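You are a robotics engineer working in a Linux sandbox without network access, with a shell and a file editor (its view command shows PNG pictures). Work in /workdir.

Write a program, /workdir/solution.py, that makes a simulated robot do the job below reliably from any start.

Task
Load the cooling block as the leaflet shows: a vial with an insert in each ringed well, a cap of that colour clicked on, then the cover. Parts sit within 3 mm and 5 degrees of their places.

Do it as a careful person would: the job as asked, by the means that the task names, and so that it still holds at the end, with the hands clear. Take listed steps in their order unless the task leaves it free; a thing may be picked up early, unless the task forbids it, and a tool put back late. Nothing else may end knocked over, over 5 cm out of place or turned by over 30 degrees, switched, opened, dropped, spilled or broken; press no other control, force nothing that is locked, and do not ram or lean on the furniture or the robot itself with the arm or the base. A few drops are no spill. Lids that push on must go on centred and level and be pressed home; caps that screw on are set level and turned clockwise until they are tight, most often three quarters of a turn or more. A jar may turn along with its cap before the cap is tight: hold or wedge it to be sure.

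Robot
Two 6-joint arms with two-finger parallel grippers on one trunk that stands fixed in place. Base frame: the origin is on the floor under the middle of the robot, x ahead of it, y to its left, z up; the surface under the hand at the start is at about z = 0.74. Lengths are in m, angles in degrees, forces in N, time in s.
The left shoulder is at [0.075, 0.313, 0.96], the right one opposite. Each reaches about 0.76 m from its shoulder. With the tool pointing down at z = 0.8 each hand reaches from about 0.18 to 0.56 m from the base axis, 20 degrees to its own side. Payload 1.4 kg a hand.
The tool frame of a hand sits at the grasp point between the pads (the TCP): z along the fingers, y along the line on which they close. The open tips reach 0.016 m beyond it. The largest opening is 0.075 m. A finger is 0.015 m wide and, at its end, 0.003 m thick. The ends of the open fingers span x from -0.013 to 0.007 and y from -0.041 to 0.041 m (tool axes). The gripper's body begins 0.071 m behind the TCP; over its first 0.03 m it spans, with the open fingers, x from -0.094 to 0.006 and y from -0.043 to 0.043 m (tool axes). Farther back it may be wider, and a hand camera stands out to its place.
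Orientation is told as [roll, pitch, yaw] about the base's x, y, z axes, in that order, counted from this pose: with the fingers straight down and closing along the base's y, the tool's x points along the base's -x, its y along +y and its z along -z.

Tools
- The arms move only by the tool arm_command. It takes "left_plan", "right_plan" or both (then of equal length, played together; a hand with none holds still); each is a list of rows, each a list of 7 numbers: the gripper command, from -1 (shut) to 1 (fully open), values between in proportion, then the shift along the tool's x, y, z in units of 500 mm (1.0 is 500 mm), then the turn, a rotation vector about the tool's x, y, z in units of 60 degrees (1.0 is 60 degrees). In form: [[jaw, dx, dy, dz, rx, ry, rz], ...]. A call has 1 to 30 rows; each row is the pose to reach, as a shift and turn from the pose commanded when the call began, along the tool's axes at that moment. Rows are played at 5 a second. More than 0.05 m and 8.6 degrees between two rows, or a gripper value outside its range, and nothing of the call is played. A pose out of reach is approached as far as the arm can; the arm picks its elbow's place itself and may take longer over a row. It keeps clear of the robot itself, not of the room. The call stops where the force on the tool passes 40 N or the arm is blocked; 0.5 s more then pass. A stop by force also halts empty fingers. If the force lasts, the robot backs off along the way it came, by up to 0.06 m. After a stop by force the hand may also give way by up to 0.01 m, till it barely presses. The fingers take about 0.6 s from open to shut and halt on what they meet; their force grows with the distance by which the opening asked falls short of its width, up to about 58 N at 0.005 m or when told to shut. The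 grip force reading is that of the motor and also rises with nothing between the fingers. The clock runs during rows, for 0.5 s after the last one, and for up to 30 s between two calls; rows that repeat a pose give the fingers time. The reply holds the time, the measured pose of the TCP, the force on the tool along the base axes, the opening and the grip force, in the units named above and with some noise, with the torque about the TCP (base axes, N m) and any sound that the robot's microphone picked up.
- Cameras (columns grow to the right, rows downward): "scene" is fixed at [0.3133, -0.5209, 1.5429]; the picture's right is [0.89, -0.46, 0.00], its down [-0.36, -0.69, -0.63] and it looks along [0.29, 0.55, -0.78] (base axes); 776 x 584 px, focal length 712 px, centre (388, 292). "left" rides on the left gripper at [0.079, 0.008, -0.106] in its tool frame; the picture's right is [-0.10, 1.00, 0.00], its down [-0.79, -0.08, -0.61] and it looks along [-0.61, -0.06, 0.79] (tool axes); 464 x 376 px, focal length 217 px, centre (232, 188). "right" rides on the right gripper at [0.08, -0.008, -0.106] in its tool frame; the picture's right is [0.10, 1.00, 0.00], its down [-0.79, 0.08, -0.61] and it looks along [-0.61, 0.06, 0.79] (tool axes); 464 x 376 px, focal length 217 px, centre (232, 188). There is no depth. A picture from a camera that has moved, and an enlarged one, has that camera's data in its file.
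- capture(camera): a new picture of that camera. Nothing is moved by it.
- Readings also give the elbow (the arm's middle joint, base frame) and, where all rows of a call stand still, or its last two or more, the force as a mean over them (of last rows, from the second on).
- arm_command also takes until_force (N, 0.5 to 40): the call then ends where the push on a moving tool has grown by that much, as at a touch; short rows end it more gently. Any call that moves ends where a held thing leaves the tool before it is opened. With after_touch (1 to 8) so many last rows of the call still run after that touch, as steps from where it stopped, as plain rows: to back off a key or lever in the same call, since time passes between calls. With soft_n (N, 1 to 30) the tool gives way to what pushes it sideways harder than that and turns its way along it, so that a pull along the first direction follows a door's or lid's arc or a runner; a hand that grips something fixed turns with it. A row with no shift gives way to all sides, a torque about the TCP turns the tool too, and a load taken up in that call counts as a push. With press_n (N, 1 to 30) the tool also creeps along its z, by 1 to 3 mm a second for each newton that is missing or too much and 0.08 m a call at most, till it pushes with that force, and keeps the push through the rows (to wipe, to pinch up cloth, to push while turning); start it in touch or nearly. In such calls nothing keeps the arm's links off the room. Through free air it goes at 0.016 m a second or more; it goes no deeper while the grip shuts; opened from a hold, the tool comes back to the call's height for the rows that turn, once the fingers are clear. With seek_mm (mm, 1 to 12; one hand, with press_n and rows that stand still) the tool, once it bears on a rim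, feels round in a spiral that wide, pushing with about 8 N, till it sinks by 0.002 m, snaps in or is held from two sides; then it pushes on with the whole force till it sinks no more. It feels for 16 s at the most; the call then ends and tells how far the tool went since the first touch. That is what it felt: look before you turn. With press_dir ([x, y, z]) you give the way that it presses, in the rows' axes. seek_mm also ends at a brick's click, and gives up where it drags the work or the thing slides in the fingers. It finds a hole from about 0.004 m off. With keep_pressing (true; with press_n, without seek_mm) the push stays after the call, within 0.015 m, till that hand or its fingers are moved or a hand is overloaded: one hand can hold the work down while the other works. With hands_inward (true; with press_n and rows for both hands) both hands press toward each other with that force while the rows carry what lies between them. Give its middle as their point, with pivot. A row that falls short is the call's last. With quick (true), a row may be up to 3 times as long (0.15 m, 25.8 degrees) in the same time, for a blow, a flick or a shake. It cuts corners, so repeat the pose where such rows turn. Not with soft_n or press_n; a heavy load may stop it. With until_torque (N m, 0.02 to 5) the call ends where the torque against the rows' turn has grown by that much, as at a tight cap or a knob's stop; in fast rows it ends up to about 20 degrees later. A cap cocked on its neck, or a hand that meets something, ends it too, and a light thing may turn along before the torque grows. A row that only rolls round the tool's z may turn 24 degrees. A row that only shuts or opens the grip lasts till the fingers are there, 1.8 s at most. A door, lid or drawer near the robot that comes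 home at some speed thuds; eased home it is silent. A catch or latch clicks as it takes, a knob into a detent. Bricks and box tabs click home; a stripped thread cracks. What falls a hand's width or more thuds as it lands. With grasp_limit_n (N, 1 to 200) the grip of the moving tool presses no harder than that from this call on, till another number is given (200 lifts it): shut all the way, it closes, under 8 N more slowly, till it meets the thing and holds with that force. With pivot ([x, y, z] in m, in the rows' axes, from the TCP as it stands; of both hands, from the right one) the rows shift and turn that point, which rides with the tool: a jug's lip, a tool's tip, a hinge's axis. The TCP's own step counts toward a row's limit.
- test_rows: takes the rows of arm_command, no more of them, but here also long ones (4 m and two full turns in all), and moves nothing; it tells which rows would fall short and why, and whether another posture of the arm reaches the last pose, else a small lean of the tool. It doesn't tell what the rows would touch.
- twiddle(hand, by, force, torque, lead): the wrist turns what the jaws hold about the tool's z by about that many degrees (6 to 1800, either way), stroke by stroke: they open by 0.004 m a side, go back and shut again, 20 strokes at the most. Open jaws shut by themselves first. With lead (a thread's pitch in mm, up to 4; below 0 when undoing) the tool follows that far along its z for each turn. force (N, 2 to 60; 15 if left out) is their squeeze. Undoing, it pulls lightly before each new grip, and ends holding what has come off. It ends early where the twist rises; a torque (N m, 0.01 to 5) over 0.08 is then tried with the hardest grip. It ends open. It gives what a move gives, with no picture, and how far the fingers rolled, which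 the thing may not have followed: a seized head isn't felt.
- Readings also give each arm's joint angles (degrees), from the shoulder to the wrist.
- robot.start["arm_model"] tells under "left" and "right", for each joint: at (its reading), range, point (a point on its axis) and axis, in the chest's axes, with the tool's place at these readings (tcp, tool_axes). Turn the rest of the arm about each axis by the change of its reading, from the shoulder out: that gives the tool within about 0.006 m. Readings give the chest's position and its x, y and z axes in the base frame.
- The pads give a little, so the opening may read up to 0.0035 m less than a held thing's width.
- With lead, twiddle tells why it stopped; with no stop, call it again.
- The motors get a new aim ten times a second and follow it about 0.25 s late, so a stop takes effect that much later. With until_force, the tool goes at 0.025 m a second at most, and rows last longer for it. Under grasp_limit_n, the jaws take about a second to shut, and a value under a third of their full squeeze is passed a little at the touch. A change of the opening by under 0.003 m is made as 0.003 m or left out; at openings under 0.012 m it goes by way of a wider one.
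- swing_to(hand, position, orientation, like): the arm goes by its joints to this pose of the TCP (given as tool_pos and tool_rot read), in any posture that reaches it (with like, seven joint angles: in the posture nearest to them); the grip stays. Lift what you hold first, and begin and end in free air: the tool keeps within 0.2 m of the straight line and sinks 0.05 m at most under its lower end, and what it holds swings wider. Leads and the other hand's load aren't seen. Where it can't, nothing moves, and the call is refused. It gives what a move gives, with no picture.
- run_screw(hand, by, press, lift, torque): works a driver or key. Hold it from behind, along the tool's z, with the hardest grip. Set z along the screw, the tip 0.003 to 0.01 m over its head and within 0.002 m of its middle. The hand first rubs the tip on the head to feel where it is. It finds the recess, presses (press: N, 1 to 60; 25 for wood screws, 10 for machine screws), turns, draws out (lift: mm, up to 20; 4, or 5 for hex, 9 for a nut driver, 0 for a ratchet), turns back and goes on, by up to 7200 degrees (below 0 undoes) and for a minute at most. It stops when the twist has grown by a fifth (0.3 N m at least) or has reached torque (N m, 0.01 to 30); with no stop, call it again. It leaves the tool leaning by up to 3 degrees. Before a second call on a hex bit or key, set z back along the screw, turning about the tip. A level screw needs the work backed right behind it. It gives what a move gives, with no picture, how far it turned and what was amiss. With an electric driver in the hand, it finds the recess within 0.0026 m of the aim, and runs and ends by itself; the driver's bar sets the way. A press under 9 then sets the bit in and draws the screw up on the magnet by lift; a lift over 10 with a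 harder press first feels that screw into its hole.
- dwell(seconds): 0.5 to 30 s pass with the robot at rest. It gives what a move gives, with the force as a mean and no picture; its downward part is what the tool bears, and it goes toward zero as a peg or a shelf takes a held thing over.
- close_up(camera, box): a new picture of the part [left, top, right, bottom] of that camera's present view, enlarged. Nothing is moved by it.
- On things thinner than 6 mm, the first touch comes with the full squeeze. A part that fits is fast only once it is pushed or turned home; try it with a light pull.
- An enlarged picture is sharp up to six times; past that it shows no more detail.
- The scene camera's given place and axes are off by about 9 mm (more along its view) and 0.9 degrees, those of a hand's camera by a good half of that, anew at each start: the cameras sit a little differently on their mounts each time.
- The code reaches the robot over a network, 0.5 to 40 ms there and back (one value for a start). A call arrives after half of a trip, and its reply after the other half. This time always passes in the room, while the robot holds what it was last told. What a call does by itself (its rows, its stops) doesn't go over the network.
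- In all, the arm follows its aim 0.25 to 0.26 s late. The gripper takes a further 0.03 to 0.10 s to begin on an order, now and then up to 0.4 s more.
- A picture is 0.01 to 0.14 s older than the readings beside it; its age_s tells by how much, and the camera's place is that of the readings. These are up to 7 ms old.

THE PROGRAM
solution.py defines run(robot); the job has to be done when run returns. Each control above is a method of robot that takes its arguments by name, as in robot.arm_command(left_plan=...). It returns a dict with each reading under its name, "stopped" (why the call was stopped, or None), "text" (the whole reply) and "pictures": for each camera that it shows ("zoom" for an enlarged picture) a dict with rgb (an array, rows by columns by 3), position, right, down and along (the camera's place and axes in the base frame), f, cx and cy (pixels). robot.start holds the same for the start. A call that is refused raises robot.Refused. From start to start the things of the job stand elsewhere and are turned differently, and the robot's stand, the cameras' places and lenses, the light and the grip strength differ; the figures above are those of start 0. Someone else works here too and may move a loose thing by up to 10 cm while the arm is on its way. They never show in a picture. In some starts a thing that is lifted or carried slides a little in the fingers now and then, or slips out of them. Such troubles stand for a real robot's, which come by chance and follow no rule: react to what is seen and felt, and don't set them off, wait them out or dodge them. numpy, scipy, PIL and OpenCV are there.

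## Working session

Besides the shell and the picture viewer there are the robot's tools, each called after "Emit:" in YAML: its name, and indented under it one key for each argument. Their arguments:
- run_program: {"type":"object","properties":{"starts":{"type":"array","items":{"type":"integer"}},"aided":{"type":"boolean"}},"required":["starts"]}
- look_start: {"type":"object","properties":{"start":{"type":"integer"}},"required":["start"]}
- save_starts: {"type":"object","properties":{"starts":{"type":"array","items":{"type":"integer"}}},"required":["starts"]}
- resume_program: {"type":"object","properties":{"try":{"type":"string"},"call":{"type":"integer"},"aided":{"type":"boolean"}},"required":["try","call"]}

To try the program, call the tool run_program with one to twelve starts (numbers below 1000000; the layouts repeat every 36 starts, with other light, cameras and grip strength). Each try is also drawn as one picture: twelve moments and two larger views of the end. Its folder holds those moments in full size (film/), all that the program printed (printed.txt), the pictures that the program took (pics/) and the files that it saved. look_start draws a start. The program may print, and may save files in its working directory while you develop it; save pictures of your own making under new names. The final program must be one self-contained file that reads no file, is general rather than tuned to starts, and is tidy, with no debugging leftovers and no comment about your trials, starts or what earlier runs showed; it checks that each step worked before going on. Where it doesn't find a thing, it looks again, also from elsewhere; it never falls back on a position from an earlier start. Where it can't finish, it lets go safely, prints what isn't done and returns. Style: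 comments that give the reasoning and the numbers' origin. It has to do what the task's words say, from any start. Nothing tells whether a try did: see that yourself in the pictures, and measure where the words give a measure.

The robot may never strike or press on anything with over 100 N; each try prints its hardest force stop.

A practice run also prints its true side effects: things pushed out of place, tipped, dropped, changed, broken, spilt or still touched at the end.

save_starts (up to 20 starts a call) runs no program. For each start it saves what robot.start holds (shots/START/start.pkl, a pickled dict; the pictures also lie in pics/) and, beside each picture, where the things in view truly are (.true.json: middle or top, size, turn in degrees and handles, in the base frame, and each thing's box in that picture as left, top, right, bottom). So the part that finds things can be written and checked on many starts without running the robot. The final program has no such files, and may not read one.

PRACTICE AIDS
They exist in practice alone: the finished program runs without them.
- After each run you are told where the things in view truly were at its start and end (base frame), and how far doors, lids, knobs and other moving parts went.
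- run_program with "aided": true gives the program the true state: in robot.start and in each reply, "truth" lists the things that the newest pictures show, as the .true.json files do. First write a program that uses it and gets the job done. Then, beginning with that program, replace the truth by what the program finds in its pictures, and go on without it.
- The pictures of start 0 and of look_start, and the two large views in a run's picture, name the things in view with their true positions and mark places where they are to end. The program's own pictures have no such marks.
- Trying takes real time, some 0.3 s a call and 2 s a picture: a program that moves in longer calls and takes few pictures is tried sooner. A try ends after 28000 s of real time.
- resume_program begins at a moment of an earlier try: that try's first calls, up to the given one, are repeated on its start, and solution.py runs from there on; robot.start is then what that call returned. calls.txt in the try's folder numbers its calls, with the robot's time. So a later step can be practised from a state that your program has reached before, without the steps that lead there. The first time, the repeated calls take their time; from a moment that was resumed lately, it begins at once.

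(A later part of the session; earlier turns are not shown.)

View /workdir/v/m.png

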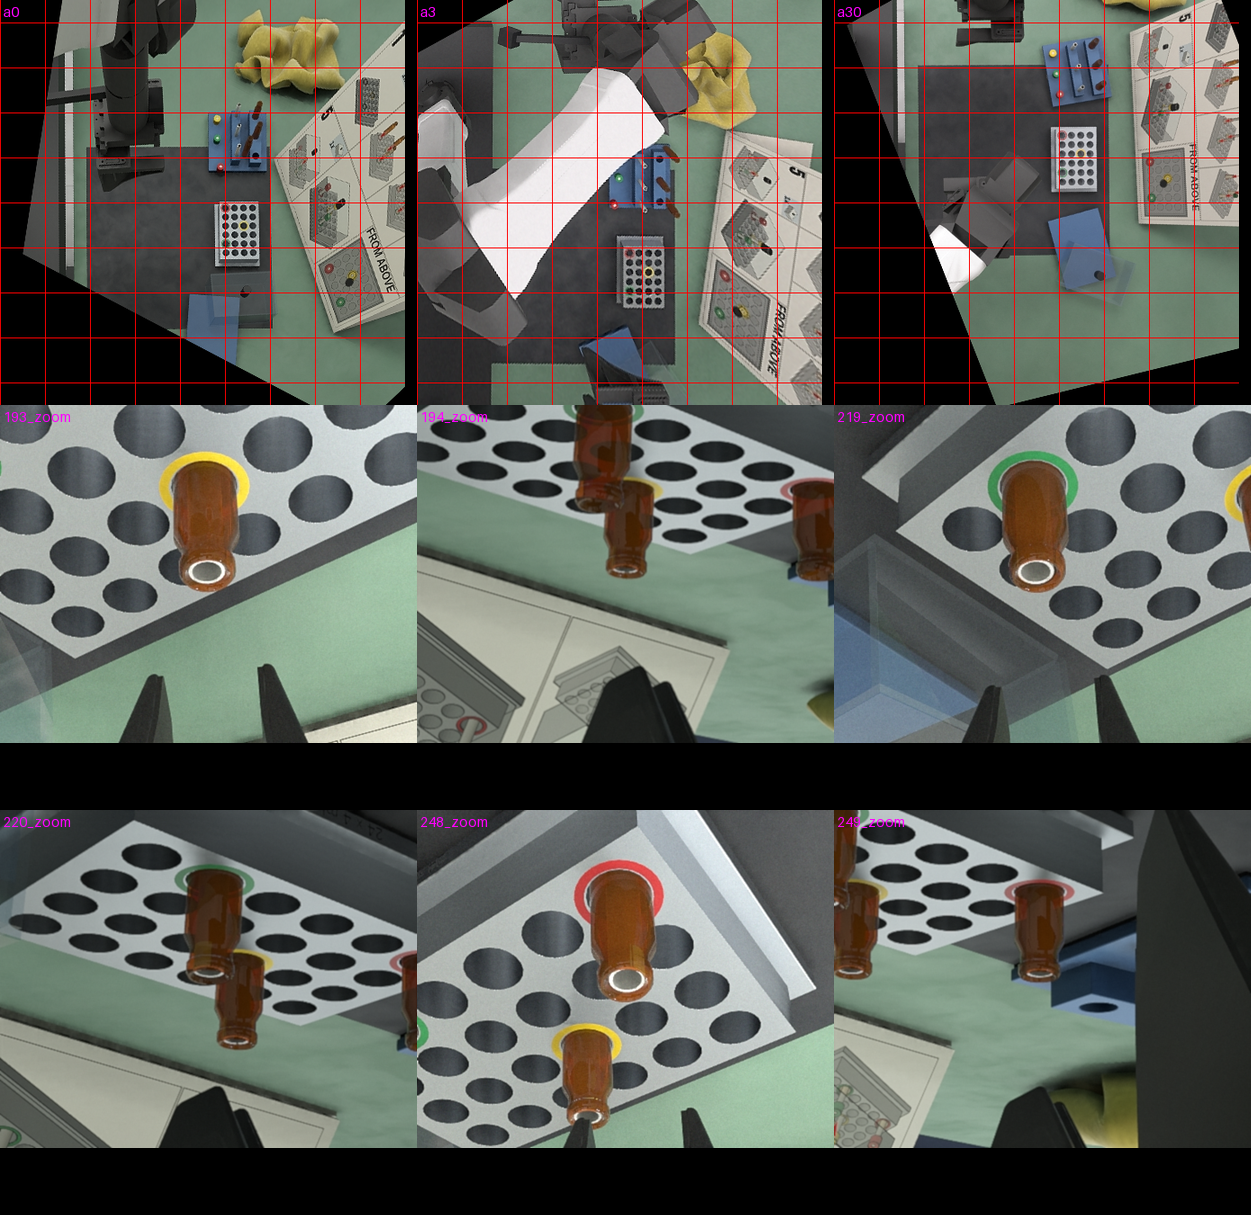

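```bash
cd /workdir && ls && wc -l src/*.py && cat build.sh
```

```text
__pycache__
an1.py
an10.py
an2.py
an3.py
an4.py
an5.py
an6.py
an7.py
an8.py
an9.py
build.sh
core.py
dev.py
ed.py
exp1.py
exp2.py
exp3.py
exp4.py
exp5.py
exp6.py
fingers.pkl
harness.py
kin.py
listing.py
load2.py
load6.py
mont.py
pics
pnp8.pkl
runs
sf.py
shots
solution.py
src
start0
t1.py
t10.py
t11.py
t12.py
t13.py
t14.py
t2.py
t3.py
t4.py
t5.py
t6.py
t7.py
t8.py
t9.py
v
viz.py
  118 src/a_geometry.py
  118 src/b_view.py
  115 src/c_block.py
   97 src/d_outline.py
   61 src/e_hand.py
  248 src/f_arm.py
  139 src/g_parts.py
  218 src/h_bench.py
   65 src/h_cover.py
   41 src/i_grasps.py
  308 src/j_job.py
 1528 total
#!/bin/bash
cd /workdir; cat src/*.py > core.py
```

```bash
cd /workdir && cat src/a_geometry.py src/b_view.py src/c_block.py
```

```text
import cv2
import numpy as np
from scipy import ndimage
from scipy.spatial.transform import Rotation

MM = 0.001
DEG = np.pi / 180
UP = np.array([0.0, 0.0, 1.0])


class Trouble(Exception):
    """A step did not work; the text says which."""


# ---------------------------------------------------------------- geometry

def unit(v):
    return v / np.linalg.norm(v, axis=-1, keepdims=True)


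def norm(v):
    return float(np.linalg.norm(v))


def turn(rotvec):
    return cv2.Rodrigues(np.asarray(rotvec, float))[0]


def rotvec(R):
    return Rotation.from_matrix(R).as_rotvec()


def pose(R, p):
    T = np.eye(4)
    T[:3, :3], T[:3, 3] = R, p
    return T


def inverse(T):
    return pose(T[:3, :3].T, -T[:3, :3].T @ T[:3, 3])


def apply(T, points):
    return points @ T[:3, :3].T + T[:3, 3]


def shifted(T, shift):
    return pose(T[:3, :3], T[:3, 3] + shift)


def nudged(T, x, about=None):
    """T shifted by x[:3] and turned by x[3:6] about a point, all in base axes."""
    about = T[:3, 3] if about is None else about
    R = turn(x[3:6])
    return pose(R @ T[:3, :3], about + R @ (T[:3, 3] - about) + x[:3])


def difference(A, B):
    """The shift and turn that take pose B to pose A."""
    return np.r_[A[:3, 3] - B[:3, 3], rotvec(A[:3, :3] @ B[:3, :3].T)]


def between(A, B, step):
    """Poses on the straight way from A to B, at most step and 7 degrees apart."""
    change = difference(B, A)
    count = max(1, int(np.ceil(max(norm(change[:3]) / step, norm(change[3:]) / (7 * DEG)))))
    return [nudged(A, change * k / count) for k in range(1, count + 1)]


def turn_between(a, b):
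    """The shortest turn that takes the direction a to b, as a rotation vector."""
    axis = np.cross(a, b)
    return axis / max(norm(axis), 1e-12) * np.arctan2(norm(axis), a @ b)


def heading(angle):
    return np.array([np.cos(angle), np.sin(angle), 0.0])


def bearing(v):
    return float(np.arctan2(v[1], v[0]))


def wrap(angle, period=2 * np.pi):
    return (angle + period / 2) % period - period / 2


def flat(v):
    return v * np.array([1.0, 1.0, 0.0])


def nearest_rotation(M):
    u, _, v = np.linalg.svd(M)
    return u @ v


FINGERS_DOWN = np.diag([-1.0, 1.0, -1.0])


def leaning(azimuth, lean):
    """Tool axes with the jaws closing level and the fingers leaning out towards azimuth."""
    return turn(UP * azimuth) @ turn([0.0, -lean, 0.0]) @ FINGERS_DOWN


def robust_fit(residuals, x, sigma, scale, centre=0.0, rounds=5):
    """Gauss-Newton with a Cauchy loss, and a prior of width sigma round centre."""
    x, sigma = np.array(x, float), np.asarray(sigma, float)
    for _ in range(rounds):
        r = residuals(x)
        J = np.stack([(residuals(x + 1e-4 * s * e) - r) / 1e-4
                      for s, e in zip(sigma, np.eye(len(x)))], axis=1)
        w = 1 / (scale ** 2 + r ** 2)
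        step = np.linalg.solve((J.T * w) @ J + np.eye(len(x)), -(J.T * w) @ r - (x - centre) / sigma)
        x += step * sigma
        if np.abs(J @ step).max(initial=0) < 0.02 * np.min(scale):
            break
    return x


# ---------------------------------------------------------------- pictures

# Lens blur mixes light, not display values: edges lie true only after the gamma is undone.
LINEAR = ((np.arange(256) / 255) ** 2.2).astype(np.float32)


def camera_pose(picture):
    axes = np.c_[picture["right"], picture["down"], picture["along"]]
    return pose(nearest_rotation(axes), picture["position"])


def sample(image, uv):
    """The image at these pixel places (any shape); zero outside it."""
    at = uv.reshape(len(uv), -1, 2).astype(np.float32)
    values = cv2.remap(image, at, None, cv2.INTER_LINEAR)
    return values.reshape(uv.shape[:-1] + image.shape[2:])


class View:
    """A picture with the best known pose of its camera."""

    def __init__(self, picture, camera):
        self.rgb = np.ascontiguousarray(picture["rgb"], dtype=np.uint8)
        self.light = cv2.GaussianBlur(LINEAR[self.rgb], (0, 0), 0.7)
        self.f = picture["f"]
        self.centre = np.array([picture["cx"], picture["cy"]]) - 0.5
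        self.size = np.array(self.rgb.shape[1::-1])
        self.camera = camera
        self.hidden = np.zeros(self.rgb.shape[:2], np.uint8)

    @property
    def eye(self):
        return self.camera[:3, 3]

    def project(self, points, camera=None):
        camera = self.camera if camera is None else camera
        p = (points - camera[:3, 3]) @ camera[:3, :3]
        return p[..., :2] / np.maximum(p[..., 2:], 1e-3) * self.f + self.centre

    def rays(self, uv):
        xy = (uv - self.centre) / self.f
        return unit(np.concatenate([xy, np.ones(xy.shape[:-1] + (1,))], -1)) @ self.camera[:3, :3].T

    def at_height(self, uv, z):
        rays = self.rays(uv)
        return self.eye + rays * (z - self.eye[2]) / np.minimum(rays[..., 2:], -1e-3)

    def pixels_per_metre(self, point):
        return self.f / max((point - self.eye) @ self.camera[:3, 2], 0.02)

    def shows(self, uv, margin=1):
        inside = ((uv > margin) & (uv < self.size - 1 - margin)).all(-1)
        at = np.clip(np.round(uv), 0, self.size - 1).astype(int)
        return inside & (self.hidden[at[..., 1], at[..., 0]] == 0)

    def hide(self, points, margin=0.0):
        """Marks what a convex body, given by its corners, covers in this picture."""
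        ahead = points[(points - self.eye) @ self.camera[:3, 2] > 0.01]
        if len(ahead) > 2:
            hull = cv2.convexHull(np.clip(self.project(ahead), -5000, 5000).astype(np.int32))
            cv2.fillConvexPoly(self.hidden, hull, 1)
            width = round(2 * margin * self.pixels_per_metre(ahead.mean(0)))
            cv2.polylines(self.hidden, [hull], True, 1, max(width, 1))

    def from_above(self, middle, half, step):
        """The picture redrawn on the level plane through middle, and each new pixel's place."""
        g = np.arange(-half, half, step)
        places = middle + np.stack(np.meshgrid(g, g, [0.0]), -1)[:, :, 0]
        return sample(self.rgb, self.project(places)), places

    def normals(self, points, tangents, outward):
        """Pixel places of points on an outline, and the outline's outward normals there."""
        uv = self.project(points)
        along = unit(self.project(points + 1e-4 * tangents) - uv + 1e-12)
        normals = along[:, ::-1] * [1, -1]
        side = ((self.project(points + 1e-4 * outward) - uv) * normals).sum(1, keepdims=True)
        return uv, np.where(side < 0, -normals, normals)

    def slopes(self, uv, normals, reach, sigma=1.0):
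        """Colour, and its change per pixel, along each normal in half-pixel steps."""
        steps = np.arange(-np.ceil(reach) - 3, np.ceil(reach) + 3.1, 0.5)
        lines = uv[:, None] + steps[:, None] * normals[:, None]
        beside = (normals[:, ::-1] * [1.2, -1.2])[:, None]
        colour = sum(sample(self.light, lines + k * beside) for k in (-1, 0, 1)) / 3
        slope = 2 * ndimage.gaussian_filter1d(colour, 2 * sigma, axis=1, order=1)
        seen = ndimage.minimum_filter1d(self.shows(lines), 9, axis=1)
        return steps, colour, slope * seen[..., None]


def best_peak(steps, strength, weight):
    """Place, index and height of the best local peak in each row of strength."""
    left, middle, right = strength[:, :-2], strength[:, 1:-1], strength[:, 2:]
    peaks = (middle >= left) & (middle > right) & (left != 0) & (right != 0)
    score = np.where(peaks, middle, 0) * weight[..., 1:-1]
    rows, k = np.arange(len(strength)), score.argmax(1)
    a, b, c = left[rows, k], middle[rows, k], right[rows, k]
    fine = 0.25 * (a - c) / np.minimum(a - 2 * b + c, -1e-9)
    return steps[k + 1] + np.clip(fine, -0.5, 0.5), k + 1, score[rows, k]


# Hue ranges in degrees, wide enough for a colour cast; the table's green is paler than a cap's.
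HUES = {"red": (338, 372), "amber": (6, 36), "rose": (315, 366), "yellow": (38, 68),
        "green": (105, 170), "blue": (196, 232)}
CAP_COLOURS = ("red", "yellow", "green")


def coloured(rgb, name, saturation=0.4):
    hsv = cv2.cvtColor(rgb.reshape(1, -1, 3).astype(np.float32), cv2.COLOR_RGB2HSV)[0]
    low, high = HUES[name]
    hit = ((hsv[:, 0] - low) % 360 <= high - low) & (hsv[:, 1] > saturation) & (hsv[:, 2] > 22)
    return hit.reshape(rgb.shape[:-1])


def circle(count):
    a = np.arange(count) * 2 * np.pi / count
    return np.c_[np.cos(a), np.sin(a), np.zeros(count)]


# ---------------------------------------------------------------- the cooling block

# Sizes as measured on the parts. The block's frame has its origin in the middle of the
# top face and x along the rows of six wells.
TABLE_Z = 0.740
BLOCK_TOP_Z = TABLE_Z + 26 * MM
WELL_PITCH, WELL_RADIUS, RING_RADIUS = 20 * MM, 7.7 * MM, 9.3 * MM
WELLS = np.array([[i - 2.5, j - 1.5, 0.0] for j in range(4) for i in range(6)]) * WELL_PITCH


def well_spots(view, middle, half):
    """Places on the block's top plane of round dark spots as large as a well."""
    step = 0.7 * MM
    image, places = view.from_above(middle, half, step)
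    grey = cv2.GaussianBlur(image.max(2), (0, 0), 1)
    around = cv2.morphologyEx(grey, cv2.MORPH_CLOSE, np.ones((29, 29), np.uint8))
    dark = ((grey < 0.75 * around) & (around > 70)).astype(np.uint8)
    spots = []
    for contour in cv2.findContours(dark, cv2.RETR_LIST, cv2.CHAIN_APPROX_NONE)[0]:
        area = cv2.contourArea(contour)
        if 0.45 < area * step ** 2 / (np.pi * WELL_RADIUS ** 2) < 1.6:
            (u, v), (a, b), _ = cv2.fitEllipse(contour)
            if abs(area / (np.pi * a * b / 4) - 1) < 0.05 and min(a, b) > 0.6 * max(a, b):
                spots.append(places[0, 0] + np.array([u, v, 0]) * step)
    return np.array(spots).reshape(-1, 3)


def lattice(spots):
    """The largest set of spots that lies on a square grid, and their whole-number places."""
    best = np.zeros((0, 3)), np.zeros((0, 2))
    for seed in spots if len(spots) > 3 else []:
        offsets = (spots - seed)[:, :2]
        near = offsets[np.abs(np.linalg.norm(offsets, axis=1) / WELL_PITCH - 1) < 0.25]
        pairs = [(a, b) for a in near for b in near if a[0] * b[1] - a[1] * b[0] > 0.9 * norm(a) * norm(b)]
        if not pairs:
            continue
        rows = np.c_[offsets, np.ones(len(spots))]
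        grid = offsets @ np.linalg.inv(np.array(pairs[0]))
        for span in (1.5, 2.5, 5.5, 5.5):
            cells = np.round(grid)
            good = (np.abs(grid - cells).max(1) < 0.22) & (np.abs(cells).max(1) < span)
            grid = rows @ np.linalg.lstsq(rows[good], cells[good], rcond=None)[0]
        if good.sum() > len(best[0]):
            best = spots[good], cells[good]
    return best


def camera_from_spots(view, spots, wells, block):
    """The camera's pose that puts these wells where the spots are seen."""
    uv, points = view.project(spots), apply(block, wells)
    x = robust_fit(lambda x: (view.project(points, nudged(view.camera, x, block[:3, 3])) - uv).ravel(),
                   np.zeros(6), [0.2, 0.2, 0.03, 0.1, 0.1, 0.5], 1.0, rounds=20)
    return nudged(view.camera, x, block[:3, 3])


def find_block(view, middle, half):
    """A first guess at the block's pose from a view that shows nearly all its wells."""
    spots, cells = lattice(well_spots(view, middle, half))
    if len(spots) < 14 or sorted(np.ptp(cells, axis=0)) != [3, 5]:
        return None
    if np.ptp(cells[:, 0]) == 3:
        cells = cells[:, ::-1] * [1, -1]
    cells = cells - (cells.max(0) + cells.min(0)) / 2
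    fit = np.linalg.lstsq(np.c_[cells, np.ones(len(cells))], spots, rcond=None)[0]
    return pose(turn(UP * bearing(fit[0])), fit[2]), spots, np.c_[cells * WELL_PITCH, np.zeros(len(cells))]


def ring_colours(view, block):
    """For each colour, the well that it rings."""
    rings = apply(block, WELLS[:, None] + RING_RADIUS * circle(24))
    rgb = sample(view.rgb, view.project(rings))
    shares = {name: coloured(rgb, name, 0.22).mean(1) for name in CAP_COLOURS}
    return {name: int(share.argmax()) for name, share in shares.items() if share.max() > 0.45}


def rings_agree(view, block, rings):
    """Whether a ring shows where it should: the rims alone would fit as well one well off."""
    return bool(ring_colours(view, block).items() & rings.items())


def register(view, block, skip=(), slack=4 * MM):
    """The camera's true pose, fitted to the rims of the plain wells; None if they aren't there."""
    spokes = circle(24) @ block[:3, :3].T
    centres = apply(block, np.delete(WELLS, list(skip), axis=0))
    outward = np.tile(spokes, (len(centres), 1))
    points = np.repeat(centres, len(spokes), axis=0) + WELL_RADIUS * outward
    tangents = np.cross(UP, outward)
    first, about = view.camera, block[:3, 3]
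    x = np.zeros(7)
    try:
        for reach in (max(slack * view.pixels_per_metre(about), 3), 5, 2.5, 2):
            uv, normals = view.normals(points, tangents, outward)
            steps, colour, slope = view.slopes(uv, normals, reach)
            bright = colour.mean(2)
            offset, k, height = best_peak(steps, slope.mean(2), np.exp(-0.5 * (steps / reach) ** 2))
            rows = np.arange(len(k))
            outside, inside = (bright[rows, np.clip(k + d, 0, len(steps) - 1)] for d in (5, -5))
            good = (height > 0.008) & (outside > 1.5 * inside)
            if good.sum() < 60:
                return None
            edges, across, seen = (uv + offset[:, None] * normals)[good], normals[good], points[good]

            def residuals(x):  # the last unknown is the glare that seems to narrow all wells alike
                return ((view.project(seen, nudged(first, x, about)) - edges) * across).sum(1) - x[6]

            x = robust_fit(residuals, x, [0.005] * 3 + [0.01] * 3 + [0.2], max(reach / 6, 0.35), rounds=8)
            view.camera = nudged(first, x, about)
        agree = np.abs(residuals(x)) < 0.7
        if agree.sum() < 70 or agree.sum() < 0.5 * view.shows(uv, 4).sum():
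            return None
        return view.camera
    finally:
        view.camera = first
```

```bash
cd /workdir && cat src/d_outline.py src/e_hand.py
```

```text
# ---------------------------------------------------------------- fitting outlines

def motions(axes, shifts, turns):
    """Columns of likely motions: shifts along and turns about the given axes; zero means none."""
    M = np.zeros((6, 6))
    M[:3, :3], M[3:, 3:] = axes * shifts, axes * turns
    return M[:, np.abs(M).sum(0) > 0]


class Fit:
    """A fitted pose, with the number of outline points in each view that lie on an edge, and that could."""

    def __init__(self, T, agree, visible):
        self.T, self.agree, self.visible = T, np.array(agree), np.array(visible)
        self.shares = self.agree / np.maximum(self.visible, 12)
        self.share = self.agree.sum() / max(self.visible.sum(), 12)
        self.evidence = (2 * self.agree - self.visible).sum()


def trace(shape, T, view, slack):
    """How strongly an edge of this shape's look shows at each distance across its outline."""
    points, tangents, outward = shape.outline(T, view)
    keep = view.shows(view.project(points), 3)
    if keep.sum() < 3:
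        return None
    points = points[keep]
    uv, normals = view.normals(points, tangents[keep], outward[keep])
    reach = max(slack * view.pixels_per_metre(points.mean(0)), 2.0)
    steps, colour, slope = view.slopes(uv, normals, reach)
    level = ndimage.uniform_filter1d(ndimage.maximum_filter1d(colour.mean(2), 17, axis=1), 13, axis=1)
    if shape.looks is None:  # a clear thing has no colour, and its faint edges show only over some length
        contrast = np.linalg.norm(ndimage.uniform_filter1d(slope, 3, axis=0), axis=2)
        merit = contrast / (contrast + 0.02 * level + 0.001)
        merit = np.maximum(merit - 0.7 * ndimage.uniform_filter1d(merit, 25, axis=1), 0)
    else:
        contrast, like = np.linalg.norm(slope, axis=2), shape.looks(colour)
        inside, outside = np.maximum(np.roll(like, 5, axis=1), np.roll(like, 9, axis=1)), np.roll(like, -5, axis=1)
        merit = inside * (1 - 0.6 * outside) * contrast / (contrast + 0.06 * level + 0.002)
    return dict(view=view, points=points, uv=uv, normals=normals, steps=steps, reach=reach,
                contrast=contrast, merit=merit)


def fit_outline(shape, T, views, freedom, about, slack):
    """Moves a shape from T, within its freedom, till its outline lies on edges in all views.

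    A trial of many poses finds the right edges among others; least squares then refine it.
    Gives the Fit.
    """
    def placed(z):
        return nudged(T, freedom @ z, about)

    def shift_per_unit(t, z):
        own = apply(inverse(placed(z)), t["points"])
        moved = [t["view"].project(apply(placed(z + 1e-3 * e), own)) for e in np.eye(len(z))]
        return ((np.array(moved) - t["uv"]) * t["normals"]).sum(2).T / 1e-3

    z = np.zeros(freedom.shape[1])
    random = np.random.default_rng(0)
    for spread in (1.3, 0.35):
        trials = np.r_[[0 * z], spread * random.normal(size=(2500, len(z)))]
        score = -0.5 * ((z + trials) ** 2).sum(1)
        for t in filter(None, (trace(shape, placed(z), view, slack * spread) for view in views)):
            merit = ndimage.gaussian_filter1d(t["merit"], max(t["reach"] / 10, 1), axis=1, mode="constant")
            merit[:, [0, -1]] = 0
            k = np.clip(np.round(2 * (shift_per_unit(t, z) @ trials.T - t["steps"][0])), 0, len(t["steps"]) - 1)
            score += np.take_along_axis(merit, k.astype(int), 1).sum(0)
        z = z + trials[score.argmax()]
    for narrow in (max(slack / 6, 0.7 * MM), 0.5 * MM, 0.35 * MM):
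        rows, offsets, groups = [np.zeros((0, len(z)))], [np.zeros(0)], []
        for view in views:
            t = trace(shape, placed(z), view, narrow)
            good = np.zeros(0, bool)
            if t:
                near = np.exp(-0.5 * (t["steps"] / t["reach"]) ** 2)
                offset, k, _ = best_peak(t["steps"], t["contrast"], near * t["merit"] / (t["contrast"] + 1e-9))
                good = t["merit"][np.arange(len(k)), k] > 0.15
                rows.append(shift_per_unit(t, z)[good])
                offsets.append(offset[good])
            groups.append(good)
        J, r, last = np.concatenate(rows), np.concatenate(offsets), z
        z = robust_fit(lambda z: J @ (z - last) - r, z, np.ones(len(z)), 0.8, rounds=8)
    agree = np.split(np.abs(J @ (z - last) - r) < 1.3, np.cumsum([g.sum() for g in groups])[:-1])
    return Fit(placed(z), [a.sum() for a in agree], [len(g) for g in groups])


def along_line(a, b, spacing):
    count = max(int(norm(b - a) / spacing), 1)
    return a + (np.arange(count)[:, None] + 0.5) / count * (b - a)


def straight_edges(T, edges, spacing):
    """Points, tangents and outward directions of edges given as (from, to, outward)."""
    lines = [along_line(a, b, spacing) for a, b, _ in edges]
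    tangents = np.concatenate([np.tile(unit(b - a), (len(p), 1)) for (a, b, _), p in zip(edges, lines)])
    outward = np.concatenate([np.tile(unit(out), (len(p), 1)) for (_, _, out), p in zip(edges, lines)])
    return apply(T, np.concatenate(lines)), tangents @ T[:3, :3].T, outward @ T[:3, :3].T

# ---------------------------------------------------------------- the hand's shape

# A finger in the tool's axes, measured from the side, in mm: at each z its front and back
# edge, and its thickness at the front and at the back.
FINGER = np.array([[16, 5.5, -6.5, 3.1, 3.1], [14.5, 5.8, -8.5, 3.2, 3.2], [-14, 7.5, -35, 7, 5],
                   [-30, 8.5, -50, 13, 8], [-71, 10, -94, 38, 30]]) * MM


def finger_section(row, width, side):
    z, front, back, thick_front, thick_back = row
    y = width / 2
    return np.array([[front, y, z], [back, y, z], [back, y + thick_back, z], [front, y + thick_front, z]]) * [1, side, 1]


def box_corners(low, high):
    return np.array([[x, y, z] for x in (low[0], high[0]) for y in (low[1], high[1]) for z in (low[2], high[2])])


def hand_bodies(width):
    """Convex pieces that make up the hand at this opening."""
    pieces = [np.r_[finger_section(a, width, side), finger_section(b, width, side)]
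              for side in (-1, 1) for a, b in zip(FINGER, FINGER[1:])]
    return pieces + [box_corners([-0.094, -0.055, -0.101], [0.01, 0.055, -0.069])]


def hand_points(width):
    """Points on the hand's lower edges: what would touch first from above."""
    points = []
    for side in (-1, 1):
        sections = [finger_section(row, width, side) for row in FINGER]
        points += [along_line(sections[0][a], sections[0][b], 3 * MM) for a, b in ((0, 1), (3, 2))]
        for low, high in zip(sections, sections[1:]):
            spacing = 4 * MM if high[0, 2] > -0.04 else 8 * MM
            points += [low] + [along_line(a, b, spacing) for a, b in zip(low, high)]
            points.append(along_line((low[0] + low[3]) / 2, (high[0] + high[3]) / 2, spacing))
    for x, z in ((-0.094, -0.071), (-0.094, -0.101), (0.01, -0.071)):
        points.append(along_line(np.array([x, -0.055, z]), np.array([x, 0.055, z]), 9 * MM))
    g = np.linspace(-17, 17, 4) * MM  # the camera's housing, on its stalk
    points.append(np.array([0.084, 0, -0.112]) + np.stack(np.meshgrid(g, 1.4 * g, g[[0, -1]]), -1).reshape(-1, 3))
    return np.concatenate(points)


class Fingers:
    """The outline of the fingers' ends, as their own camera sees it."""

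    # From and to (mm; y counts from the pad's face) and the outward side: the tip, the pad's
    # end, the pad's back edge, and the outer front edge.
    EDGES = np.array([[[5.5, 0.1, 16], [5.5, 3.1, 16], [1, 0, 1]], [[5.5, 0.1, 16], [-6.5, 0.1, 14.9], [0, -1, 0]],
                      [[-8.5, 0.1, 12.9], [-27.7, 0.1, -14], [0, -1, 0]], [[5.8, 3.1, 15], [7, 5.8, -4], [0, 1, 0]]]) * MM

    def __init__(self, width):
        gap = np.array([[0, width / 2, 0], [0, width / 2, 0], [0, 0, 0]])
        self.edges = [(edge + gap) * [1, side, 1] for side in (-1, 1) for edge in self.EDGES]

    def outline(self, T, view):
        return straight_edges(T, self.edges, 0.6 * MM)

    @staticmethod
    def looks(colour):
        return np.clip((0.2 - colour.max(-1)) / 0.08, 0, 1)
```

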